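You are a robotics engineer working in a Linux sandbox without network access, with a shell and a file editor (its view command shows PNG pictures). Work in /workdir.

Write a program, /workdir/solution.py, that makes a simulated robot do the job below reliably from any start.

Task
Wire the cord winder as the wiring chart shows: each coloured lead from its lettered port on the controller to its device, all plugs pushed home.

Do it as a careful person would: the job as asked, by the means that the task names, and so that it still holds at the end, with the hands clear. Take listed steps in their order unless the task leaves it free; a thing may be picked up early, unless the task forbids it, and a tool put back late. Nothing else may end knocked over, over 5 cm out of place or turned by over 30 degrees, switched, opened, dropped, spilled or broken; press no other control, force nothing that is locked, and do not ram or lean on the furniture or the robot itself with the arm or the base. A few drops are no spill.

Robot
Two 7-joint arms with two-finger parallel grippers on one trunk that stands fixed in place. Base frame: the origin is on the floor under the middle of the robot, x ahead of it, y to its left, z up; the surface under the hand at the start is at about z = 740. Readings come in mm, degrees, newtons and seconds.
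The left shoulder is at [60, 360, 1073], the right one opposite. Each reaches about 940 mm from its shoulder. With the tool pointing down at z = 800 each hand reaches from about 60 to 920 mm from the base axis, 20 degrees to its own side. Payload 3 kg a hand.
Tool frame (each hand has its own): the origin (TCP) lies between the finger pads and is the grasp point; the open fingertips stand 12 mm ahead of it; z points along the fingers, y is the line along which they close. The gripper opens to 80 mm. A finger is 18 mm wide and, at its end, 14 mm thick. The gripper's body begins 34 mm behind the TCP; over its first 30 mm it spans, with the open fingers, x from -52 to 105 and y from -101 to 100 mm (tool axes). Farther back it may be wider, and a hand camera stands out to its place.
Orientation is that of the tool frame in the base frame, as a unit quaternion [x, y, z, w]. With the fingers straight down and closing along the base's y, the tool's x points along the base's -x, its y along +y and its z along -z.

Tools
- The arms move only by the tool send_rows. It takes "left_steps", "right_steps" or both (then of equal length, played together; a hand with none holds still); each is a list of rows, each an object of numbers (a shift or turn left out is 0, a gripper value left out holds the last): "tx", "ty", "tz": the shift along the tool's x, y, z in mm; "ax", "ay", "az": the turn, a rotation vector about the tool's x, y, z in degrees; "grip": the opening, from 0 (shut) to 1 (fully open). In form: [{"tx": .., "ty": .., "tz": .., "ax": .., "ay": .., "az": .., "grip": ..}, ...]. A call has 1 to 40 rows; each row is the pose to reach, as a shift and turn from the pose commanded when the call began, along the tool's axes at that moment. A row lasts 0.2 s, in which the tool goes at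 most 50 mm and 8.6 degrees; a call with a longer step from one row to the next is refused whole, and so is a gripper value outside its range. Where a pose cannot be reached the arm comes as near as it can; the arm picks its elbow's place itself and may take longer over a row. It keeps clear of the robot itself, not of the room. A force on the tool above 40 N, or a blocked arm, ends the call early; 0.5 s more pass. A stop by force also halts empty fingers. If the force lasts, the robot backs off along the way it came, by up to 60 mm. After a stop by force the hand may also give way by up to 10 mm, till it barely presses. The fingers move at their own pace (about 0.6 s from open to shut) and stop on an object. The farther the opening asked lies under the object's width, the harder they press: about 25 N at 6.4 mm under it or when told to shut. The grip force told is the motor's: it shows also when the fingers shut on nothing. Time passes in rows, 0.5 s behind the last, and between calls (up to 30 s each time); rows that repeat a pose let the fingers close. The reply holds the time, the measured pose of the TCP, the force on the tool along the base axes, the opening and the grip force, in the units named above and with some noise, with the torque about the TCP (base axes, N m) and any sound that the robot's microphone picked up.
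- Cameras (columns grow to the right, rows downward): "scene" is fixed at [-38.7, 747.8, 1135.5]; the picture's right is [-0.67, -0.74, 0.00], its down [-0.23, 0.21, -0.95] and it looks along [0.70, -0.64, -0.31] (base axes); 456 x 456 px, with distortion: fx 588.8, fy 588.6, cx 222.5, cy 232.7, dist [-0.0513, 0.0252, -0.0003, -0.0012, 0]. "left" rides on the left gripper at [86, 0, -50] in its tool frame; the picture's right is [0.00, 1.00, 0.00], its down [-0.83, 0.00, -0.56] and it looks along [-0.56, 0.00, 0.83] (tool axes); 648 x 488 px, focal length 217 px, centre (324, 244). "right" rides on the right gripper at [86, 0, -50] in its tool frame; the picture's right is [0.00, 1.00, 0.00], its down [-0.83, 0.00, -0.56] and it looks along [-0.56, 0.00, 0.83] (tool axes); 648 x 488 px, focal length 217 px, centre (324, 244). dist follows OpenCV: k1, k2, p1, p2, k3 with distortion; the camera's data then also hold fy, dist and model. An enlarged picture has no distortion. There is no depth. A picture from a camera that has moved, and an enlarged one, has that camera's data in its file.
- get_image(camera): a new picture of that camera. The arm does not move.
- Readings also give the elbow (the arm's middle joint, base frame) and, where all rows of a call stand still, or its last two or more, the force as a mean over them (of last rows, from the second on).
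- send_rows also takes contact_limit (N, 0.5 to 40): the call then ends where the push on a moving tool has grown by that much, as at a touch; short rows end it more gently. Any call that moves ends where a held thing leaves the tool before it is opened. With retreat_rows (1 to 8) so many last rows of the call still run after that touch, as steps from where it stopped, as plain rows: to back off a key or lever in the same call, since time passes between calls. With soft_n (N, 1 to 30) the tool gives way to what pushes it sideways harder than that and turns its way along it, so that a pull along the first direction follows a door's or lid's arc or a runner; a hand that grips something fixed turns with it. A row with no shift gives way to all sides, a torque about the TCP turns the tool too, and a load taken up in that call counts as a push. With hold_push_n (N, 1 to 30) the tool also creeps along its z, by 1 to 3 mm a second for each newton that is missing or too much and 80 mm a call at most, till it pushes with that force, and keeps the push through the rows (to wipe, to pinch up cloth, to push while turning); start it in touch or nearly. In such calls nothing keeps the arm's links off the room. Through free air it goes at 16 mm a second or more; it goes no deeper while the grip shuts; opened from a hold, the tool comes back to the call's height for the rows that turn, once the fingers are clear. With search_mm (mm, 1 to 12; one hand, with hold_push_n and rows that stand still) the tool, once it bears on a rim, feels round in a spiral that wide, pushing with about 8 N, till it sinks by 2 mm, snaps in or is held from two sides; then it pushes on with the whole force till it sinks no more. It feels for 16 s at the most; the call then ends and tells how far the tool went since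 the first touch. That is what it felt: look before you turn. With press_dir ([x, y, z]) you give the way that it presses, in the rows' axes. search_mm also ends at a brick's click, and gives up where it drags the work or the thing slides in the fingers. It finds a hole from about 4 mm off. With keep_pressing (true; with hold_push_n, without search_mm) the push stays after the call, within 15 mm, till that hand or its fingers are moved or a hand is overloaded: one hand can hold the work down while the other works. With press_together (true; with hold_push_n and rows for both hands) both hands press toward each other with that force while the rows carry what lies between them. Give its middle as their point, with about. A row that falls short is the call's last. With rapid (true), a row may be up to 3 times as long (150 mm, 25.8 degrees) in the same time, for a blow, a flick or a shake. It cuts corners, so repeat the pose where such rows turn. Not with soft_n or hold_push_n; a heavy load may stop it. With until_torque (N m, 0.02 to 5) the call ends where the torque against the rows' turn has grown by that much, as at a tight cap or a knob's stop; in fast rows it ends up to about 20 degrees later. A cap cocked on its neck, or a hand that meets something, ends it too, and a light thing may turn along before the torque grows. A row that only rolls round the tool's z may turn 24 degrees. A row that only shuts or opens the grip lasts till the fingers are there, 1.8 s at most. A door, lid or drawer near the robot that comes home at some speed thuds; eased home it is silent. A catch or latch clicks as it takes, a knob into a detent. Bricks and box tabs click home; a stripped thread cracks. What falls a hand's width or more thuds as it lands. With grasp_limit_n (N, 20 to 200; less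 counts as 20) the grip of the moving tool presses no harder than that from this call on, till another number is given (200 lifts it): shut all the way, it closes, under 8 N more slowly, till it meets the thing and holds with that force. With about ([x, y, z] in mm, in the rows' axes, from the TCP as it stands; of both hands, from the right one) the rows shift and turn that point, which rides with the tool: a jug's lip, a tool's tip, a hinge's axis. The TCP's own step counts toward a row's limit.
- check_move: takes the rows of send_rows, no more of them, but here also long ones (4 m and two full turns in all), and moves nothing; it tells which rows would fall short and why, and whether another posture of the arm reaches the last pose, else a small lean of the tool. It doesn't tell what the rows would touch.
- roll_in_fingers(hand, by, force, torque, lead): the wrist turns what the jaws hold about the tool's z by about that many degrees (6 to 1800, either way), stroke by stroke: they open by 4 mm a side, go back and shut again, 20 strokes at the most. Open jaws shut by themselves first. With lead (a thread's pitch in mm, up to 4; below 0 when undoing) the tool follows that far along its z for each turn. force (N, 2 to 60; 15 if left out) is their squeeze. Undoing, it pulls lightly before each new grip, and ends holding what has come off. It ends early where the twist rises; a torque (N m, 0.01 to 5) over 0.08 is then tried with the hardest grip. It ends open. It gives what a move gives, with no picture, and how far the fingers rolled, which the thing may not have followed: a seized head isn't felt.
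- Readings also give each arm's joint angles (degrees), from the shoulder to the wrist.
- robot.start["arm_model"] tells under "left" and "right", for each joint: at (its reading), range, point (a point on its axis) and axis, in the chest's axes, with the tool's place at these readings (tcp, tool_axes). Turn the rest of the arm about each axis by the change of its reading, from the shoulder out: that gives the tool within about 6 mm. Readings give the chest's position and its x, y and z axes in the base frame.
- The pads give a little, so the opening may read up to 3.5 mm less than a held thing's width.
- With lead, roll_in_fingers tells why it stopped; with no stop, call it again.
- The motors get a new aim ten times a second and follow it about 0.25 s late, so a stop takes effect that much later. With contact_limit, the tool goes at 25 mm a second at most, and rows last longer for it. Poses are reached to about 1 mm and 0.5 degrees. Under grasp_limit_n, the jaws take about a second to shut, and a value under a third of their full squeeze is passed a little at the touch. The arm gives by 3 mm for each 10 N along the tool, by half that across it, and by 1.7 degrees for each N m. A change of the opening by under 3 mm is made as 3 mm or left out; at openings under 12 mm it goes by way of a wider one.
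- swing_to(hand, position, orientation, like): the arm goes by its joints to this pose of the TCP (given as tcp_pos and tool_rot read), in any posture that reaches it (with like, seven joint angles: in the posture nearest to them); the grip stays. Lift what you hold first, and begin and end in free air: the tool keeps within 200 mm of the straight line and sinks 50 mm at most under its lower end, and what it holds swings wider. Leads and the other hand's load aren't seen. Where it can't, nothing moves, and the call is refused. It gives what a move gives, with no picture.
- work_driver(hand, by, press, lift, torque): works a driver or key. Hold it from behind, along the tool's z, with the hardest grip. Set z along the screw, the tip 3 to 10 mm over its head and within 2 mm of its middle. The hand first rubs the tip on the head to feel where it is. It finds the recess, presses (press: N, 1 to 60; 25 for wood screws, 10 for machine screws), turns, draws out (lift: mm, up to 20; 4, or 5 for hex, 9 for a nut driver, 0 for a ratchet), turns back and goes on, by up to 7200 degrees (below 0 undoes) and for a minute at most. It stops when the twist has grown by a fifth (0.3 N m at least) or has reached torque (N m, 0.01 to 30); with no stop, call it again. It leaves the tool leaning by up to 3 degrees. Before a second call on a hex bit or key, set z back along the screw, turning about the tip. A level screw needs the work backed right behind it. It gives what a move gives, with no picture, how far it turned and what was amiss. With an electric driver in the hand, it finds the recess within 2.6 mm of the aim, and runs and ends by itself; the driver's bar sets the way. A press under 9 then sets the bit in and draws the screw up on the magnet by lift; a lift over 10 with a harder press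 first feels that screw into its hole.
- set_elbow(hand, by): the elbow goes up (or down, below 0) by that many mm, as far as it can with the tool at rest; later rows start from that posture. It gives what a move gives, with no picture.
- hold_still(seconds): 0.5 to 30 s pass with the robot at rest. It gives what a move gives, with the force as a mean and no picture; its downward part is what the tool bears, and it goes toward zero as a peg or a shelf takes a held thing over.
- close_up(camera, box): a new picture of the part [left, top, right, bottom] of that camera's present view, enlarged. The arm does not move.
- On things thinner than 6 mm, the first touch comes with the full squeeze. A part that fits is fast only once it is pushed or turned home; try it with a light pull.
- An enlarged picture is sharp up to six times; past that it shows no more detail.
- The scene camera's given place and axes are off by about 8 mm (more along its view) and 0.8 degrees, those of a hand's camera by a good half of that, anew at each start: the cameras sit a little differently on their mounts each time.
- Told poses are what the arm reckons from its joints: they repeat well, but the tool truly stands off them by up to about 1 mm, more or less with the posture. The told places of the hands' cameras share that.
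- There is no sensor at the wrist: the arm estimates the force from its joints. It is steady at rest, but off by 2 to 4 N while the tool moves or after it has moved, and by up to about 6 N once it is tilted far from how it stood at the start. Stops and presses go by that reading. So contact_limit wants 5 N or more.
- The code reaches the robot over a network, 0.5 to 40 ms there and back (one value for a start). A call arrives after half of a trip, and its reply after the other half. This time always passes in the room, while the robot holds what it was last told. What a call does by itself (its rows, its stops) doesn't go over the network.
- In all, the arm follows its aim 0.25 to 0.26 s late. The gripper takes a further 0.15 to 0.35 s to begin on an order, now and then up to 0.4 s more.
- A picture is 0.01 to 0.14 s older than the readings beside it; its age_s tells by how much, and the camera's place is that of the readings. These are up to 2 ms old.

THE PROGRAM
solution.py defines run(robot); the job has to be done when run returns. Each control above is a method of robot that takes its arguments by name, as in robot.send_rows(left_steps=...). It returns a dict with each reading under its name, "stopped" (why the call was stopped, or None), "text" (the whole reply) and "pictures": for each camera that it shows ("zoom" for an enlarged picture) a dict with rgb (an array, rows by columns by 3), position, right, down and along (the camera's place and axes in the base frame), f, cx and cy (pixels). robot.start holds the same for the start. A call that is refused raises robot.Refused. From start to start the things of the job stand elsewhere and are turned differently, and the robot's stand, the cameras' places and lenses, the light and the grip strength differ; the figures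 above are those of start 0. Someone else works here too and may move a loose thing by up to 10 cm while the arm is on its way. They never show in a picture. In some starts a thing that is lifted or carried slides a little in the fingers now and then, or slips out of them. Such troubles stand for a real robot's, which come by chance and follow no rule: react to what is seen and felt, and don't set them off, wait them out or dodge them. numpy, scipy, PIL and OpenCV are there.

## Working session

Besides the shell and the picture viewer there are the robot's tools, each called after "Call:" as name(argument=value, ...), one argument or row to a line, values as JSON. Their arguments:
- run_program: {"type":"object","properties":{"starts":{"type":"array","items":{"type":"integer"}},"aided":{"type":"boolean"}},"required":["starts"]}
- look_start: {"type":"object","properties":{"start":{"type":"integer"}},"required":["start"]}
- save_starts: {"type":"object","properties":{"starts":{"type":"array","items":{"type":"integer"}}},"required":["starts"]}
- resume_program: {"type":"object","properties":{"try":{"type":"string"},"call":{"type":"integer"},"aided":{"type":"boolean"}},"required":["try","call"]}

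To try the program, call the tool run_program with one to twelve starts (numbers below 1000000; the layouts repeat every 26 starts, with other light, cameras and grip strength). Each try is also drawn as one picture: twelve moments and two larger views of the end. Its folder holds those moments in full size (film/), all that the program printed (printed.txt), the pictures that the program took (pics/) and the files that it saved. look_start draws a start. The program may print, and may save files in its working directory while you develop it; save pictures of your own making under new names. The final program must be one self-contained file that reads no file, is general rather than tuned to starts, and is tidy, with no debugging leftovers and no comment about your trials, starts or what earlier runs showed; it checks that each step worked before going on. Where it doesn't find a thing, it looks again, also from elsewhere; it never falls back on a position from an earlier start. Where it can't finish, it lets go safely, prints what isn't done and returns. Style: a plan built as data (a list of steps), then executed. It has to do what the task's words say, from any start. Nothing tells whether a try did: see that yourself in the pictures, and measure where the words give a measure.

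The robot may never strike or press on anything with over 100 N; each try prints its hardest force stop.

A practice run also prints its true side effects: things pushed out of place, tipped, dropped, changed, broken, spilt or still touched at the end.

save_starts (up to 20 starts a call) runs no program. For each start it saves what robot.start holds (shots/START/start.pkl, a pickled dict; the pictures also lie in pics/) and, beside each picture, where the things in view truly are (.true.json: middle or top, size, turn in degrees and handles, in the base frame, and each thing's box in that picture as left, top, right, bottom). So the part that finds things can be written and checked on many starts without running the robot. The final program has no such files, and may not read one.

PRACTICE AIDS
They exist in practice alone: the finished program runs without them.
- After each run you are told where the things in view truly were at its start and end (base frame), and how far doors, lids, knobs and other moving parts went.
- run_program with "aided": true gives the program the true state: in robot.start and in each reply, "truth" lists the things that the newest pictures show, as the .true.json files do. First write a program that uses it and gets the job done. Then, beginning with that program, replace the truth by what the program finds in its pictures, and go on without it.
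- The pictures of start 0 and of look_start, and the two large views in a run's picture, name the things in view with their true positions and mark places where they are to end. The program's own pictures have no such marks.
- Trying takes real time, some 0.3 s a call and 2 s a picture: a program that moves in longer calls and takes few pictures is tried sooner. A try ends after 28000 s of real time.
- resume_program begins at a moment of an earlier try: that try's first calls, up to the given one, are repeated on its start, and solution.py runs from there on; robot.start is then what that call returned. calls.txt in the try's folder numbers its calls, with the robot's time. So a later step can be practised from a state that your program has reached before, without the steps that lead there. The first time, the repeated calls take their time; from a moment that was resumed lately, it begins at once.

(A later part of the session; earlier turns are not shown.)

Call:
run_program(
  starts=[261,263,264,265,266,267,268,269,277,278,285,260],
  aided=true,
)

```text
start 261: the program ran to its end; ended at 628 s after 438 calls; force stops 0; side effects: none; picture: runs/044_start261/film.png
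truly, at the start (base frame, mm): red lead middle [735.0, -126.0, 744.0]; red plug middle [769.0, 147.0, 747.0], turned -176.0 degrees; red plug middle [697.0, -401.0, 747.0], turned -7.0 degrees; blue lead middle [750.0, 7.0, 743.0]; blue plug middle [751.0, 293.0, 747.0], turned 0.0 degrees; blue plug middle [746.0, -279.0, 747.0], turned 2.0 degrees; yellow lead middle [695.0, -42.0, 743.0]; yellow plug middle [709.0, 236.0, 747.0], turned 3.0 degrees; yellow plug middle [681.0, -319.0, 747.0], turned -1.0 degrees; white lead middle [613.0, -68.0, 743.0]; white plug middle [631.0, 219.0, 747.0], turned -3.0 degrees; white plug middle [594.0, -356.0, 747.0], turned 171.0 degrees
truly, at the end (base frame, mm): red lead middle [674.0, -188.0, 757.0]; red plug middle [772.0, -83.0, 780.0], turned 93.0 degrees; red plug middle [772.0, -380.0, 780.0], turned 99.0 degrees; blue lead middle [677.0, -82.0, 762.0]; blue plug middle [782.0, -37.0, 780.0], turned 70.0 degrees; blue plug middle [782.0, -245.0, 780.0], turned 86.0 degrees; yellow lead middle [687.0, 57.0, 764.0]; yellow plug middle [772.0, 240.0, 780.0], turned 93.0 degrees; yellow plug middle [772.0, 9.0, 780.0], turned -99.0 degrees; white lead middle [655.0, -3.0, 760.0]; white plug middle [782.0, 120.0, 780.0], turned -90.0 degrees; white plug middle [782.0, -129.0, 780.0], turned -113.0 degrees; red bobbin middle [677.0, -679.0, 766.0], turned -90.0 degrees; red bobbin middle [757.0, -679.0, 766.0], turned -90.0 degrees; wiring chart middle [1018.0, -126.0, 873.0], turned -99.0 degrees
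All eight plugs are home.

start 263: the program ran to its end; ended at 576 s after 398 calls; force stops 0; side effects: none; picture: runs/044_start263/film.png
truly, at the start (base frame, mm): red lead middle [620.0, -177.0, 743.0]; red plug middle [641.0, 100.0, 747.0], turned -4.0 degrees; red plug middle [599.0, -454.0, 747.0], turned 175.0 degrees; blue lead middle [529.0, -118.0, 744.0]; blue plug middle [522.0, 167.0, 747.0], turned -1.0 degrees; blue plug middle [536.0, -404.0, 747.0], turned -179.0 degrees; yellow lead middle [579.0, -58.0, 743.0]; yellow plug middle [572.0, 220.0, 747.0], turned 10.0 degrees; yellow plug middle [588.0, -336.0, 747.0], turned 3.0 degrees; white lead middle [518.0, 41.0, 744.0]; white plug middle [552.0, 325.0, 747.0], turned -6.0 degrees; white plug middle [493.0, -241.0, 747.0], turned -169.0 degrees; wiring chart middle [921.0, -32.0, 873.0], turned -81.0 degrees
truly, at the end (base frame, mm): red lead middle [625.0, -171.0, 756.0]; red plug middle [672.0, -83.0, 780.0], turned -91.0 degrees; red plug middle [671.0, -379.0, 780.0], turned -97.0 degrees; blue lead middle [554.0, -120.0, 760.0]; blue plug middle [682.0, -37.0, 780.0], turned -91.0 degrees; blue plug middle [682.0, -245.0, 780.0], turned 90.0 degrees; yellow lead middle [559.0, 78.0, 760.0]; yellow plug middle [672.0, 240.0, 780.0], turned 113.0 degrees; yellow plug middle [672.0, 9.0, 780.0], turned 93.0 degrees; white lead middle [559.0, 30.0, 757.0]; white plug middle [682.0, 120.0, 780.0], turned -91.0 degrees; white plug middle [682.0, -129.0, 780.0], turned -91.0 degrees; red bobbin middle [577.0, -679.0, 766.0], turned -90.0 degrees; red bobbin middle [657.0, -679.0, 766.0], turned -90.0 degrees; wiring chart middle [921.0, -32.0, 873.0],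 turned -81.0 degrees
All eight plugs are home.

start 264: the program ran to its end; ended at 561 s after 415 calls; force stops 0; side effects: none; picture: runs/044_start264/film.png
truly, at the start (base frame, mm): red lead middle [727.0, -113.0, 743.0]; red plug middle [706.0, 164.0, 747.0], turned 5.0 degrees; red plug middle [748.0, -390.0, 747.0], turned -176.0 degrees; blue lead middle [654.0, -128.0, 744.0]; blue plug middle [667.0, 158.0, 747.0], turned -3.0 degrees; blue plug middle [638.0, -416.0, 747.0], turned 177.0 degrees; yellow lead middle [672.0, -42.0, 743.0]; yellow plug middle [676.0, 235.0, 747.0], turned 179.0 degrees; yellow plug middle [662.0, -319.0, 747.0], turned -1.0 degrees; white lead middle [590.0, -28.0, 743.0]; white plug middle [581.0, 260.0, 747.0], turned 3.0 degrees; white plug middle [599.0, -316.0, 747.0], turned 177.0 degrees
truly, at the end (base frame, mm): red lead middle [693.0, -170.0, 764.0]; red plug middle [772.0, -83.0, 780.0], turned -88.0 degrees; red plug middle [772.0, -380.0, 780.0], turned -90.0 degrees; blue lead middle [658.0, -136.0, 759.0]; blue plug middle [782.0, -37.0, 780.0], turned -89.0 degrees; blue plug middle [782.0, -245.0, 780.0], turned -90.0 degrees; yellow lead middle [687.0, 52.0, 760.0]; yellow plug middle [772.0, 240.0, 780.0], turned 73.0 degrees; yellow plug middle [772.0, 9.0, 780.0], turned -88.0 degrees; white lead middle [637.0, 3.0, 757.0]; white plug middle [782.0, 120.0, 780.0], turned -87.0 degrees; white plug middle [782.0, -129.0, 780.0], turned -91.0 degrees; red bobbin middle [677.0, -679.0, 766.0], turned -90.0 degrees; red bobbin middle [757.0, -679.0, 766.0], turned -90.0 degrees; gold bobbin middle [677.0, -747.0, 766.0], turned -90.0 degrees; white bobbin middle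 [757.0, -747.0, 766.0], turned -90.0 degrees
All eight plugs are home.

start 265: the program ran to its end; ended at 593 s after 426 calls; force stops 0; side effects: none; picture: runs/044_start265/film.png
truly, at the start (base frame, mm): red lead middle [727.0, -51.0, 743.0]; red plug middle [751.0, 226.0, 747.0], turned -5.0 degrees; red plug middle [701.0, -327.0, 747.0], turned 174.0 degrees; blue lead middle [604.0, -31.0, 743.0]; blue plug middle [631.0, 255.0, 747.0], turned -3.0 degrees; blue plug middle [575.0, -318.0, 747.0], turned -3.0 degrees; yellow lead middle [720.0, 122.0, 743.0]; yellow plug middle [744.0, 399.0, 747.0], turned 3.0 degrees; yellow plug middle [698.0, -155.0, 747.0], turned -3.0 degrees; white lead middle [582.0, 127.0, 743.0]; white plug middle [584.0, 415.0, 747.0], turned 1.0 degrees; white plug middle [580.0, -161.0, 747.0], turned 174.0 degrees
truly, at the end (base frame, mm): red lead middle [683.0, -98.0, 754.0]; red plug middle [772.0, 17.0, 780.0], turned -90.0 degrees; red plug middle [772.0, -280.0, 780.0], turned -93.0 degrees; blue lead middle [641.0, -53.0, 755.0]; blue plug middle [782.0, 63.0, 780.0], turned -89.0 degrees; blue plug middle [782.0, -145.0, 780.0], turned 94.0 degrees; yellow lead middle [681.0, 157.0, 757.0]; yellow plug middle [772.0, 340.0, 780.0], turned -90.0 degrees; yellow plug middle [771.0, 108.0, 780.0], turned -106.0 degrees; white lead middle [637.0, 95.0, 758.0]; white plug middle [782.0, 220.0, 780.0], turned -91.0 degrees; white plug middle [782.0, -29.0, 780.0], turned -98.0 degrees; red bobbin middle [677.0, -579.0, 766.0], turned -90.0 degrees; red bobbin middle [757.0, -579.0, 766.0], turned -90.0 degrees; wiring chart middle [1031.0, 135.0, 873.0], turned -75.0 degrees;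 gold bobbin middle [677.0, -647.0, 766.0], turned -90.0 degrees
All eight plugs are home.

start 266: the program ran to its end; ended at 597 s after 408 calls; force stops 0; side effects: none; picture: runs/044_start266/film.png
truly, at the start (base frame, mm): red lead middle [747.0, -91.0, 743.0]; red plug middle [752.0, 187.0, 747.0], turned -1.0 degrees; red plug middle [741.0, -369.0, 747.0], turned 178.0 degrees; blue lead middle [621.0, -70.0, 743.0]; blue plug middle [578.0, 214.0, 747.0], turned 10.0 degrees; blue plug middle [662.0, -355.0, 747.0], turned 11.0 degrees; yellow lead middle [734.0, 126.0, 743.0]; yellow plug middle [781.0, 400.0, 747.0], turned -2.0 degrees; yellow plug middle [688.0, -148.0, 747.0], turned -8.0 degrees; white lead middle [620.0, 75.0, 744.0]; white plug middle [627.0, 362.0, 747.0], turned 0.0 degrees; white plug middle [615.0, -211.0, 747.0], turned -172.0 degrees
truly, at the end (base frame, mm): red lead middle [694.0, -126.0, 758.0]; red plug middle [772.0, -33.0, 780.0], turned -92.0 degrees; red plug middle [772.0, -330.0, 780.0], turned -88.0 degrees; blue lead middle [643.0, -88.0, 760.0]; blue plug middle [782.0, 13.0, 780.0], turned -84.0 degrees; blue plug middle [782.0, -195.0, 780.0], turned 102.0 degrees; yellow lead middle [678.0, 144.0, 760.0]; yellow plug middle [772.0, 290.0, 780.0], turned -90.0 degrees; yellow plug middle [771.0, 59.0, 781.0], turned -75.0 degrees; white lead middle [639.0, 33.0, 756.0]; white plug middle [782.0, 170.0, 780.0], turned -89.0 degrees; white plug middle [782.0, -79.0, 780.0], turned -92.0 degrees; red bobbin middle [677.0, -629.0, 766.0], turned -90.0 degrees; red bobbin middle [757.0, -629.0, 766.0], turned -90.0 degrees; wiring chart middle [1036.0, 119.0, 873.0], turned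 -84.0 degrees
All eight plugs are home.

start 267: the program ran to its end; ended at 581 s after 422 calls; force stops 0; side effects: none; picture: runs/044_start267/film.png
truly, at the start (base frame, mm): red lead middle [684.0, 13.0, 745.0]; red plug middle [729.0, 273.0, 747.0], turned -19.0 degrees; red plug middle [681.0, -257.0, 747.0], turned 172.0 degrees; blue lead middle [626.0, 29.0, 743.0]; blue plug middle [631.0, 317.0, 747.0], turned 0.0 degrees; blue plug middle [618.0, -259.0, 747.0], turned 1.0 degrees; yellow lead middle [706.0, 179.0, 743.0]; yellow plug middle [732.0, 453.0, 747.0], turned 174.0 degrees; yellow plug middle [683.0, -95.0, 747.0], turned -5.0 degrees; white lead middle [603.0, 159.0, 743.0]; white plug middle [596.0, 447.0, 747.0], turned 2.0 degrees; white plug middle [565.0, -121.0, 747.0], turned 155.0 degrees; red bobbin middle [677.0, -529.0, 766.0], turned -90.0 degrees
truly, at the end (base frame, mm): red lead middle [673.0, -41.0, 760.0]; red plug middle [772.0, 67.0, 780.0], turned 90.0 degrees; red plug middle [772.0, -230.0, 780.0], turned 62.0 degrees; blue lead middle [663.0, 23.0, 761.0]; blue plug middle [782.0, 113.0, 780.0], turned -91.0 degrees; blue plug middle [782.0, -95.0, 780.0], turned -92.0 degrees; yellow lead middle [686.0, 205.0, 762.0]; yellow plug middle [772.0, 390.0, 780.0], turned -90.0 degrees; yellow plug middle [772.0, 159.0, 780.0], turned -92.0 degrees; white lead middle [659.0, 148.0, 766.0]; white plug middle [782.0, 270.0, 780.0], turned -89.0 degrees; white plug middle [782.0, 21.0, 780.0], turned -91.0 degrees; red bobbin middle [677.0, -529.0, 766.0], turned -90.0 degrees; red bobbin middle [757.0, -529.0, 766.0], turned -90.0 degrees; wiring chart middle [1013.0, 40.0, 873.0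], turned -97.0 degrees
All eight plugs are home.

start 268: the program ran to its end; ended at 614 s after 425 calls; force stops 0; side effects: none; picture: runs/044_start268/film.png
truly, at the start (base frame, mm): red lead middle [598.0, -121.0, 743.0]; red plug middle [602.0, 157.0, 747.0], turned 0.0 degrees; red plug middle [594.0, -398.0, 747.0], turned 179.0 degrees; blue lead middle [556.0, -115.0, 743.0]; blue plug middle [566.0, 173.0, 747.0], turned 0.0 degrees; blue plug middle [546.0, -403.0, 747.0], turned 0.0 degrees; yellow lead middle [650.0, -98.0, 743.0]; yellow plug middle [642.0, 180.0, 747.0], turned -178.0 degrees; yellow plug middle [661.0, -375.0, 747.0], turned 3.0 degrees; white lead middle [480.0, -94.0, 743.0]; white plug middle [473.0, 194.0, 747.0], turned 2.0 degrees; white plug middle [486.0, -381.0, 747.0], turned 176.0 degrees; red bobbin middle [577.0, -679.0, 766.0], turned -90.0 degrees
truly, at the end (base frame, mm): red lead middle [613.0, -169.0, 761.0]; red plug middle [672.0, -83.0, 780.0], turned -96.0 degrees; red plug middle [672.0, -380.0, 780.0], turned 90.0 degrees; blue lead middle [553.0, -157.0, 757.0]; blue plug middle [682.0, -37.0, 780.0], turned -90.0 degrees; blue plug middle [682.0, -245.0, 780.0], turned 97.0 degrees; yellow lead middle [605.0, 47.0, 758.0]; yellow plug middle [672.0, 240.0, 780.0], turned 90.0 degrees; yellow plug middle [672.0, 9.0, 780.0], turned 93.0 degrees; white lead middle [543.0, -23.0, 758.0]; white plug middle [682.0, 120.0, 780.0], turned -95.0 degrees; white plug middle [682.0, -129.0, 780.0], turned 98.0 degrees; red bobbin middle [577.0, -679.0, 766.0], turned -90.0 degrees; red bobbin middle [657.0, -679.0, 766.0], turned -90.0 degrees
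All eight plugs are home.

start 269: the program ran to its end; ended at 754 s after 519 calls; force stops 0; side effects: none; picture: runs/044_start269/film.png
truly, at the start (base frame, mm): red lead middle [633.0, -77.0, 744.0]; red plug middle [658.0, 200.0, 747.0], turned -4.0 degrees; red plug middle [593.0, -353.0, 747.0], turned 171.0 degrees; blue lead middle [628.0, -132.0, 743.0]; blue plug middle [605.0, 153.0, 747.0], turned -1.0 degrees; blue plug middle [657.0, -418.0, 747.0], turned 10.0 degrees; yellow lead middle [573.0, 22.0, 744.0]; yellow plug middle [586.0, 293.0, 747.0], turned 1.0 degrees; yellow plug middle [457.0, -203.0, 749.0], turned 146.0 degrees; white lead middle [521.0, 74.0, 743.0]; white plug middle [547.0, 360.0, 747.0], turned -5.0 degrees; white plug middle [492.0, -213.0, 747.0], turned 174.0 degrees
truly, at the end (base frame, mm): red lead middle [561.0, -161.0, 755.0]; red plug middle [672.0, -33.0, 780.0], turned -91.0 degrees; red plug middle [672.0, -330.0, 780.0], turned 91.0 degrees; blue lead middle [567.0, -126.0, 756.0]; blue plug middle [682.0, 13.0, 780.0], turned -90.0 degrees; blue plug middle [682.0, -195.0, 780.0], turned -85.0 degrees; yellow lead middle [583.0, 112.0, 759.0]; yellow plug middle [672.0, 290.0, 780.0], turned 90.0 degrees; yellow plug middle [672.0, 59.0, 780.0], turned -89.0 degrees; white lead middle [537.0, 44.0, 757.0]; white plug middle [682.0, 170.0, 780.0], turned -90.0 degrees; white plug middle [682.0, -79.0, 780.0], turned -100.0 degrees; red bobbin middle [577.0, -629.0, 766.0], turned -90.0 degrees; red bobbin middle [657.0, -629.0, 766.0], turned -90.0 degrees; wiring chart middle [940.0, 87.0, 873.0], turned -73.0 degrees; white bobbin middle [657.0, -697.0, 766.0], turned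 -90.0 degrees
All eight plugs are home.

start 277: the program ran to its end; ended at 584 s after 412 calls; force stops 0; side effects: none; picture: runs/044_start277/film.png
truly, at the start (base frame, mm): red lead middle [730.0, -57.0, 743.0]; red plug middle [722.0, 220.0, 747.0], turned 2.0 degrees; red plug middle [736.0, -335.0, 747.0], turned -179.0 degrees; blue lead middle [673.0, -150.0, 744.0]; blue plug middle [655.0, 135.0, 747.0], turned -170.0 degrees; blue plug middle [680.0, -436.0, 747.0], turned 0.0 degrees; yellow lead middle [691.0, 59.0, 743.0]; yellow plug middle [683.0, 337.0, 747.0], turned 8.0 degrees; yellow plug middle [701.0, -219.0, 747.0], turned 4.0 degrees; white lead middle [666.0, -59.0, 744.0]; white plug middle [668.0, 228.0, 747.0], turned 2.0 degrees; white plug middle [660.0, -346.0, 747.0], turned 180.0 degrees
truly, at the end (base frame, mm): red lead middle [677.0, -195.0, 755.0]; red plug middle [772.0, -83.0, 780.0], turned -89.0 degrees; red plug middle [772.0, -380.0, 780.0], turned -95.0 degrees; blue lead middle [654.0, -159.0, 757.0]; blue plug middle [782.0, -37.0, 780.0], turned 86.0 degrees; blue plug middle [782.0, -245.0, 780.0], turned -91.0 degrees; yellow lead middle [672.0, 69.0, 758.0]; yellow plug middle [772.0, 240.0, 780.0], turned -90.0 degrees; yellow plug middle [772.0, 9.0, 780.0], turned 91.0 degrees; white lead middle [654.0, -42.0, 759.0]; white plug middle [782.0, 120.0, 780.0], turned -90.0 degrees; white plug middle [782.0, -129.0, 780.0], turned -91.0 degrees; red bobbin middle [677.0, -679.0, 766.0], turned -90.0 degrees; red bobbin middle [757.0, -679.0, 766.0], turned -90.0 degrees; wiring chart middle [1034.0, -160.0, 873.0], turned -73.0 degrees
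All eight plugs are home.

start 278: the program ran to its end; ended at 686 s after 481 calls; force stops 0; side effects: none; picture: runs/044_start278/film.png
truly, at the start (base frame, mm): red lead middle [748.0, 15.0, 744.0]; red plug middle [731.0, 292.0, 747.0], turned 3.0 degrees; red plug middle [753.0, -262.0, 747.0], turned -177.0 degrees; blue lead middle [685.0, -120.0, 744.0]; blue plug middle [651.0, 165.0, 747.0], turned -179.0 degrees; blue plug middle [713.0, -406.0, 747.0], turned 1.0 degrees; yellow lead middle [692.0, 56.0, 744.0]; yellow plug middle [665.0, 332.0, 747.0], turned -177.0 degrees; yellow plug middle [762.0, -210.0, 747.0], turned 22.0 degrees; white lead middle [710.0, -104.0, 743.0]; white plug middle [760.0, 177.0, 747.0], turned -8.0 degrees; white plug middle [646.0, -382.0, 747.0], turned 171.0 degrees
truly, at the end (base frame, mm): red lead middle [681.0, -129.0, 764.0]; red plug middle [772.0, -33.0, 780.0], turned -91.0 degrees; red plug middle [772.0, -330.0, 780.0], turned -90.0 degrees; blue lead middle [660.0, -85.0, 757.0]; blue plug middle [782.0, 13.0, 780.0], turned 87.0 degrees; blue plug middle [782.0, -195.0, 780.0], turned -91.0 degrees; yellow lead middle [690.0, 98.0, 764.0]; yellow plug middle [772.0, 290.0, 780.0], turned 90.0 degrees; yellow plug middle [772.0, 59.0, 780.0], turned 90.0 degrees; white lead middle [685.0, 8.0, 757.0]; white plug middle [782.0, 170.0, 780.0], turned 91.0 degrees; white plug middle [782.0, -79.0, 780.0], turned -91.0 degrees; red bobbin middle [677.0, -629.0, 766.0], turned -90.0 degrees; red bobbin middle [757.0, -629.0, 766.0], turned -90.0 degrees; wiring chart middle [1045.0, 32.0, 873.0], turned -75.0 degrees; gold bobbin middle [677.0, -697.0, 766.0], turned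 -90.0 degrees
connect counter - the white plug is no longer where it was seen
connect counter - the white plug is no longer where it was seen
All eight plugs are home.

start 285: the program ran to its end; ended at 683 s after 484 calls; force stops 0; side effects: none; picture: runs/044_start285/film.png
truly, at the start (base frame, mm): red lead middle [650.0, -191.0, 746.0]; red plug middle [684.0, 74.0, 747.0], turned 0.0 degrees; red plug middle [665.0, -462.0, 747.0], turned -180.0 degrees; blue lead middle [651.0, -27.0, 744.0]; blue plug middle [562.0, 237.0, 747.0], turned 39.0 degrees; blue plug middle [630.0, -307.0, 748.0], turned 159.0 degrees; yellow lead middle [630.0, 66.0, 744.0]; yellow plug middle [658.0, 342.0, 747.0], turned 175.0 degrees; yellow plug middle [603.0, -209.0, 747.0], turned 0.0 degrees; white lead middle [617.0, -133.0, 743.0]; white plug middle [602.0, 154.0, 747.0], turned 10.0 degrees; white plug middle [626.0, -421.0, 747.0], turned -177.0 degrees; wiring chart middle [936.0, -25.0, 873.0], turned -107.0 degrees
truly, at the end (base frame, mm): red lead middle [602.0, -193.0, 754.0]; red plug middle [672.0, -83.0, 780.0], turned -90.0 degrees; red plug middle [672.0, -380.0, 780.0], turned -95.0 degrees; blue lead middle [599.0, -115.0, 763.0]; blue plug middle [682.0, -37.0, 780.0], turned -88.0 degrees; blue plug middle [682.0, -245.0, 780.0], turned -90.0 degrees; yellow lead middle [588.0, 68.0, 759.0]; yellow plug middle [672.0, 240.0, 780.0], turned 88.0 degrees; yellow plug middle [672.0, 9.0, 780.0], turned -89.0 degrees; white lead middle [586.0, -29.0, 757.0]; white plug middle [682.0, 120.0, 780.0], turned 90.0 degrees; white plug middle [682.0, -129.0, 780.0], turned -92.0 degrees; red bobbin middle [577.0,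 -679.0, 766.0], turned -90.0 degrees; red bobbin middle [657.0, -679.0, 766.0], turned -90.0 degrees; wiring chart middle [936.0, -25.0, 873.0], turned -107.0 degrees; gold bobbin middle [577.0, -747.0, 766.0], turned -90.0 degrees
connect sensor - the red lead cannot be reached where it lies
connect sensor - the red lead cannot be reached where it lies
connect sensor - the red lead cannot be reached where it lies
connect sensor - the red lead cannot be reached where it lies
connect sensor - the red lead cannot be reached where it lies
All eight plugs are home.

start 260: the program ran to its end; ended at 841 s after 540 calls; force stops 1, the hardest at 40 N; side effects: none; picture: runs/044_start260/film.png
truly, at the start (base frame, mm): red lead middle [635.0, 146.0, 743.0]; red plug middle [626.0, 423.0, 747.0], turned 2.0 degrees; red plug middle [673.0, -124.0, 748.0], turned -144.0 degrees; blue lead middle [548.0, 95.0, 743.0]; blue plug middle [550.0, 382.0, 747.0], turned 1.0 degrees; blue plug middle [544.0, -194.0, 747.0], turned 1.0 degrees; yellow lead middle [618.0, 48.0, 744.0]; yellow plug middle [586.0, 323.0, 747.0], turned -174.0 degrees; yellow plug middle [654.0, -227.0, 747.0], turned 9.0 degrees; white lead middle [491.0, 153.0, 743.0]; white plug middle [492.0, 441.0, 747.0], turned 1.0 degrees; white plug middle [489.0, -135.0, 747.0], turned 175.0 degrees; wiring chart middle [889.0, 154.0, 873.0], turned -94.0 degrees
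truly, at the end (base frame, mm): red lead middle [595.0, -17.0, 762.0]; red plug middle [672.0, 67.0, 780.0], turned 87.0 degrees; red plug middle [672.0, -230.0, 780.0], turned -90.0 degrees; blue lead middle [559.0, 55.0, 756.0]; blue plug middle [682.0, 113.0, 780.0], turned -64.0 degrees; blue plug middle [682.0, -95.0, 780.0], turned -90.0 degrees; yellow lead middle [584.0, 209.0, 768.0]; yellow plug middle [672.0, 390.0, 780.0], turned 90.0 degrees; yellow plug middle [672.0, 159.0, 780.0], turned 82.0 degrees; white lead middle [559.0, 149.0, 755.0]; white plug middle [682.0, 270.0, 780.0], turned -89.0 degrees; white plug middle [682.0, 21.0, 780.0], turned 93.0 degrees; wiring chart middle [889.0, 154.0, 873.0], turned -94.0 degrees; red bobbin middle [577.0, -529.0, 766.0], turned -90.0 degrees; red bobbin middle [657.0, -529.0, 766.0], turned -90.0 degrees; white bobbin middle [657.0, -597.0, 766.0], turned -90.0 degrees
connect counter - the red plug is not between the fingers
connect counter - the red plug sits badly in the fingers
All eight plugs are home.
```

```bash
cd /workdir; wc -l dev/final.py; sed -n 1,330p dev/final.py
```

```text
1315 dev/final.py
"""Wire the cord winder: plug each coloured lead into its controller port and its device.

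Lengths are in mm, angles in degrees, forces in N.  A tool pose is (x, y, z, yaw, tilt): the fingers
point down, leaning by `tilt` toward the heading `yaw`, and the hand's camera trails behind them.
"""
import copy
from collections import Counter
from contextlib import suppress
from dataclasses import dataclass
from itertools import islice

import cv2
import numpy as np
from scipy import ndimage, optimize, spatial
from scipy.spatial.transform import Rotation

# The machine, in its own axes: x into its front, y to the left, origin at the lamp's socket.
PORTS, DEVICES = ("A", "B", "C", "D"), ("lamp", "sensor", "counter", "motor")
SOCKET_Y = {"lamp": 0, "sensor": -120, "A": -231, "B": -277, "C": -323, "D": -369, "counter": -485, "motor": -620}
SOCKET_HEIGHT = 40
HOUSINGS = [  # lowest and highest corner
    ((0, -28, -40), (60, 28, 32)), ((10, -20, 32), (50, 20, 82)),
    ((0, -148, -40), (60, -92, 32)), ((15, -126, 32), (45, -114, 85)),
    ((0, -393, -40), (100, -207, 57)),
    ((0, -518, -40), (65, -452, 32)), ((5, -512, 32), (60, -458, 53)),
    ((0, -659, -40), (78, -581, 39)), ((12, -647, 39), (66, -593, 106)),
    ((18, -680, -40), (100, 48, -32)),
]

# The leads.
PLUG_RADIUS, PLUG_HALF, SLEEVE_LENGTH = 7.5, 15.0, 10.0
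PIN_LENGTH = {"red": 10, "yellow": 10, "blue": 30, "white": 30}
CABLE_SPAN = 470

# The hands.
CAMERA_PLACE = np.array([86.0, 0.0, -50.0])
CAMERA_AXES = Rotation.from_euler("YZ", [-34.17, 90], degrees=True).as_matrix()
UP = np.array([0.0, 0.0, 1.0])
GRASP_TILT = 25
GRASP_OPENING, RELEASE_OPENING, CABLE_OPENING, PINCH_OPENING = 21, 28, 32, 42
GRASP_SETBACK = 7
HOVER_HEIGHTS, CARRY_HEIGHT = (115, 170), 82
TURNING_ROOM, MID_STRIP = 140, 165
GIVE = 0.3
EASY_POSTURE = [0, 0, 0, 125, 0, 50, 0]
LOOKOUTS = [(-40, -580), (-220, -700), (100, -400)]  # the left and the right hand's y along the machine
CHART_LOOKOUTS = [(-100, -320, 300), (-60, -430, 270), (-100, -210, 290), (-10, -320, 330)]  # x, y and height


class Setback(Exception):
    """A step did not work this time."""


# ---------------------------------------------------------------- geometry

def tool_axes(yaw, tilt):
    return Rotation.from_euler("ZY", [yaw, -tilt], degrees=True).as_matrix() @ np.diag([-1.0, 1.0, -1.0])


def heading(yaw, pitch=0.0):
    yaw, pitch = np.broadcast_arrays(np.radians(yaw), np.radians(pitch))
    return np.array([np.cos(yaw) * np.cos(pitch), np.sin(yaw) * np.cos(pitch), np.sin(pitch)])


def wrap(angle, middle=0.0):
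    return (angle - middle + 180) % 360 - 180 + middle


def shifted(pose, shift):
    return pose + np.r_[shift, 0, 0]


def at_height(pose, z):
    return np.r_[pose[:2], z, pose[3:]]


def lattice(*axes):
    """All combinations of the given coordinates, one point per row."""
    return np.stack(np.meshgrid(*axes, indexing="ij"), -1).reshape(-1, len(axes)).astype(float)


def span(length):
    return np.arange(-length / 2, length / 2 + 1, 2)


def ramp(value, zero, one):
    return np.clip((value - zero) / (one - zero), 0, 1)


def climb(score, start, stride):
    """The nearest maximum of score."""
    simplex = np.vstack([start, start + np.eye(len(start)) * stride])
    options = {"initial_simplex": simplex, "xatol": 0.02, "fatol": np.inf}
    return optimize.minimize(lambda x: -score(x), start, method="Nelder-Mead", options=options).x


def fingertip_drop(tilt):
    """How far the lowest corner of the fingers lies under the TCP."""
    return 12.3 * np.cos(np.radians(tilt)) + 9 * np.sin(np.radians(abs(tilt)))


def hand_outline(pose, opening):
    """Points on the lower surfaces of a hand."""
    fingers = lattice([-9, 0, 9], opening / 2 + np.array([0, 7, 14]), [12, 4, -5])
    knuckles = lattice([-9, 9], [opening / 2 + 26], [-20])
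    palm = np.vstack([lattice([-x, x], np.arange(0, 101, 10), [z]) for x, z in ((11, -34), (22, -46), (30, -90))])
    cases = np.vstack([lattice([x], [0, 11, 22], [z]) for x, z in ((-28, -44), (-52, -44), (-52, -62), (-52, -80),
                                                                  (70, -58), (88, -46), (108, -70))])
    half = np.vstack([fingers, knuckles, palm, cases])
    return np.vstack([half, half * [1, -1, 1]]) @ tool_axes(*pose[3:]).T + pose[:3]


@dataclass
class Machine:
    """The row of housings: where its origin is and how it is turned."""
    origin: np.ndarray
    yaw: float

    @property
    def axes(self):
        return np.column_stack([heading(self.yaw), heading(self.yaw + 90), UP])

    @property
    def inward(self):
        return heading(self.yaw)

    def to_base(self, points):
        return np.asarray(points, float) @ self.axes.T + self.origin

    def to_own(self, points):
        return (points - self.origin) @ self.axes

    def socket(self, name):
        return self.to_base([0, SOCKET_Y[name], 0])

    def pose(self, x, y, z, tilt):
        """A tool pose that faces the machine; z is in the base frame."""
        return np.r_[self.to_base([x, y, 0])[:2], z, self.yaw, tilt]


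@dataclass
class Plug:
    """A loose plug: the middle of its body and the heading of its pin."""
    lead: str
    centre: np.ndarray
    yaw: float
    likeness: float = 1.0
    crowded: bool = True

    def distance(self, points):
        """From each point to the plug's surface, its pin and sleeve included."""
        axis, offsets = heading(self.yaw), points - self.centre
        parts = ((-PLUG_HALF + 4, PLUG_HALF - 4, PLUG_RADIUS),
                 (-PLUG_HALF - SLEEVE_LENGTH, PLUG_HALF + PIN_LENGTH[self.lead], 3.5))
        return np.min([np.linalg.norm(offsets - np.clip(offsets @ axis, rear, front)[:, None] * axis, axis=1) - radius
                       for rear, front, radius in parts], axis=0)


# ---------------------------------------------------------------- pictures

class View:
    """A picture from a hand's camera, with the poses of that hand and camera."""

    def __init__(self, picture, hand):
        self.rgb = picture["rgb"].astype(np.float32)
        self.focal = picture["f"]
        self.middle = np.array([picture["cx"], picture["cy"]]) - 0.5
        self.hand = hand.name
        self.tcp, self.tool = hand.frame()
        self.position, self.axes = self.tcp + self.tool @ hand.camera_place, self.tool @ CAMERA_AXES

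    def swivelled(self, turn):
        """This view with its camera turned about the TCP by a rotation vector in the tool's axes."""
        view, rotation = copy.copy(self), Rotation.from_rotvec(self.tool @ turn, degrees=True).as_matrix()
        view.position, view.axes = self.tcp + rotation @ (self.position - self.tcp), rotation @ self.axes
        return view

    def project(self, points):
        seen = (points - self.position) @ self.axes
        return seen[..., :2] / np.maximum(seen[..., 2:], 1) * self.focal + self.middle

    def rays(self, pixels):
        rays = np.column_stack([(pixels - self.middle) / self.focal, np.ones(len(pixels))]) @ self.axes.T
        return rays / np.linalg.norm(rays, axis=1, keepdims=True)

    def onto_plane(self, pixels, point, normal):
        rays = self.rays(pixels)
        return self.position + rays * ((point - self.position) @ normal / (rays @ normal))[:, None]

    def sample(self, image, points):
        return sample(image, self.project(points))


def sample(image, pixels):
    return ndimage.map_coordinates(image, [pixels[..., 1], pixels[..., 0]], order=1)


def colour_maps(rgb):
    """How much each pixel looks like each lead, like a black sleeve and like the teal table top."""
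    r, g, b = np.moveaxis(rgb + 4, -1, 0)
    red = ramp(1 - g / r, 0.3, 0.55)
    yellow = ramp(1 - b / g, 0.2, 0.5) * (1 - red)
    blue = ramp(1 - g / b, 0.22, 0.42) * (1 - red)
    grey = ramp(r / g, 0.66, 0.88)
    plain = (1 - yellow) * (1 - blue) * (1 - red)
    table = plain * (1 - grey)
    light = (g * table).sum() / (table.sum() + 1)
    return {"red": red, "yellow": yellow, "blue": blue, "white": plain * grey * ramp(g, 50, 90),
            "black": plain * ramp(r / g, 0.55, 0.75) * ramp(g / max(light, 70), 0.65, 0.45), "table": table}


def find_camera_shift(view):
    """How far the camera sits off its assumed place (tool axes), from the outline of the fully opened pads."""
    edges = [(lattice([8.35], [s * 49.5], np.linspace(-3.2, 9.7, 10)), (0, s, 0)) for s in (1, -1)]
    edges += [(lattice(np.linspace(-7.2, 7, 10), [s * 48.24], [-4.5]), (0, s, 0)) for s in (1, -1)]
    edges += [(lattice([8.35], s * np.linspace(42.5, 47, 5), [10.97]), (0, 0, 1)) for s in (1, -1)]
    edges += [(lattice([-8.6], s * np.linspace(42.4, 46, 5), [-4.54]), (-1, 0, 0)) for s in (1, -1)]
    points = np.vstack([edge for edge, _ in edges]) @ view.tool.T + view.tcp
    outward = np.vstack([np.tile(normal, (len(edge), 1)) for edge, normal in edges]) @ view.tool.T
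    brightness = np.minimum(view.rgb.max(2), 160)

    def contrast(shift, image, gap):
        outline = points - (shift @ view.tool.T)[..., None, :]
        return (view.sample(image, outline + gap * outward) - view.sample(image, outline - gap * outward)).mean(-1)

    shifts = lattice(*[np.arange(-18, 19)] * 3)
    shift = shifts[contrast(shifts, ndimage.gaussian_filter(brightness, 1.5), 1.5).argmax()]
    sharp = ndimage.gaussian_filter(brightness, 0.6)
    for gap in (0.8, 0.4):
        shift = climb(lambda x: contrast(x, sharp, gap), shift, 0.4)
    return shift


def hooked_finger(view, opening):
    """The side (1 or -1 along the tool's y) of a finger that has a cable lying over its pad, else 0."""
    pad = np.vstack([lattice([8.35], range(2, 9), range(-3, 10)), lattice(range(-6, 8, 2), range(2, 7), [-4.5])])
    shaft = np.vstack([lattice(range(-4, 8, 2), [9 + rise], [-6 - rise]) for rise in range(7)]
                      + [lattice([8], range(10, 13), range(-5, 8))])
    maps, brightness = colour_maps(view.rgb), view.rgb.max(2)
    coloured = np.max([maps[lead] for lead in ("red", "yellow", "blue")], axis=0)

    def cover(side):
        on_pad, on_shaft = (((part + [0, opening / 2, 0]) * [1, side, 1]) @ view.tool.T + view.tcp
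                            for part in (pad, shaft))
        tones = view.sample(brightness, on_pad)
        return max((tones > np.median(tones) + 70).mean(),
                   (view.sample(coloured, np.vstack([on_pad, on_shaft])) > 0.8).mean())

    side = max((1, -1), key=cover)
    return side if cover(side) > 0.07 else 0


def dark_spots(view, size):
    """The middles of dark round spots that are about `size` pixels wide."""
    grey = view.rgb.mean(2)
    surround = cv2.morphologyEx(grey, cv2.MORPH_CLOSE, np.ones((2 * size + 1, 2 * size + 1)))
    darkness = 1 - grey / np.maximum(surround, 20)
    _, labels, stats, _ = cv2.connectedComponentsWithStats((darkness > 0.35).astype(np.uint8))
    spots = [label for label, (_, _, w, h, area) in enumerate(stats)
             if label and 0.14 < area / size ** 2 < 2.5 and area > 0.5 * w * h and max(w, h) < 2.2 * min(w, h)]
    middles = ndimage.center_of_mass(np.clip(darkness - 0.1, 0, 0.5), ndimage.grey_dilation(labels, 3), spots)
    return np.array(middles).reshape(-1, 2)[:, ::-1]


def find_machine(views, table, doubt):
    """Fit the row of sockets to the dark spots in the views: the machine, and a swivel for each camera.

    The table's height is known to within `doubt`.
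    """
    row = np.array([[0, y, 0] for y in SOCKET_Y.values()], float)
    spots = [np.vstack([dark_spots(view, 6), [0, 0]]) for view in views]
    points = [view.onto_plane(seen, UP * (table + SOCKET_HEIGHT), UP) for view, seen in zip(views, spots)]
    leeway = np.array([12, 7, 1])
    trees = [spatial.KDTree(seen / leeway) for seen in points]

    def support(yaw):
        offsets = row @ Machine(np.zeros(3), yaw).axes.T
        origins = (np.vstack(points)[:, None] - offsets).reshape(-1, 3)
        gaps = [tree.query((origins[:, None] + offsets) / leeway)[0] for tree in trees]
        votes = sum(np.maximum(1 - gap ** 2, 0).sum(1) for gap in gaps)
        return votes.max(), np.r_[origins[votes.argmax()], yaw, np.zeros(6)]

    def unpack(x):
        return Machine(x[:3], x[3]), {"left": x[4:7], "right": x[7:]}

    def expected(x):
        machine, swivels = unpack(x)
        return np.array([view.swivelled(swivels[view.hand]).project(machine.to_base(row)) for view in views])

    def misfit(x, nearest, matched):
        return np.r_[(expected(x) - nearest)[matched].ravel() / 0.25, x[4:] / 0.3,
                     (x[2] - table - SOCKET_HEIGHT) / doubt]

    _, x = max(map(support, np.arange(-15, 16)), key=lambda result: result[0])
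    for tolerance in (6, 3, 1.5):
        nearest = np.array([seen[spatial.KDTree(seen).query(wanted)[1]] for wanted, seen in zip(expected(x), spots)])
        matched = np.linalg.norm(expected(x) - nearest, axis=-1) < tolerance
        if (matched.sum(0) >= 2).sum() < 6:
            raise Setback("the row of sockets is not in sight")
        x = optimize.least_squares(misfit, x, args=(nearest, matched), loss="soft_l1").x
    return unpack(x)


def lettering(word, width, height):
    """A word in bold capitals of the given size, with a blank margin."""
    ink = cv2.putText(np.zeros((80, 400), np.uint8), word.upper(), (10, 60), cv2.FONT_HERSHEY_SIMPLEX, 2, 255, 8)
    x, y, w, h = cv2.boundingRect(ink)
    ink = cv2.resize(ink[y:y + h, x:x + w], (width, height), interpolation=cv2.INTER_AREA)
    return ndimage.gaussian_filter(np.pad(ink, 3).astype(np.float32), 1)


def bars_in(colour):
    """The left and the right end of each long, thin patch of a colour."""
    outlines, _ = cv2.findContours((colour > 0.5).astype(np.uint8), cv2.RETR_LIST, cv2.CHAIN_APPROX_NONE)
    for outline in outlines:
        x, y = outline[:, 0].T
        if np.ptp(x) > 75 and min(cv2.minAreaRect(outline)[1]) < np.ptp(x) / 8:
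            yield [np.array([end, np.polyval(np.polyfit(x, y, 1), end)]) for end in (x.min(), x.max())]


def read_label(ink, bar, stretch, widths, words, least):
    """The word that stands in line with a bar, or None; its stretch and widths are in 200ths of the bar's length."""
    unit = (bar[1] - bar[0]) / 200
    along, down = (grid[..., None] for grid in np.meshgrid(stretch, np.arange(-20, 21)))
    strips = np.vstack([sample(ink, bar[0] + (along + slant * down) * unit + down * [-unit[1], unit[0]])
                        for slant in np.arange(-0.4, 0.41, 0.1)])
    scores = {word: max(cv2.matchTemplate(strips, lettering(word, width, height), cv2.TM_CCOEFF_NORMED).max()
                        for width in widths for height in range(12, 33, 2)) for word in words}
    best, second = sorted(words, key=scores.get, reverse=True)[:2]
    return best if scores[best] > max(least, scores[second] + 0.04) else None
```

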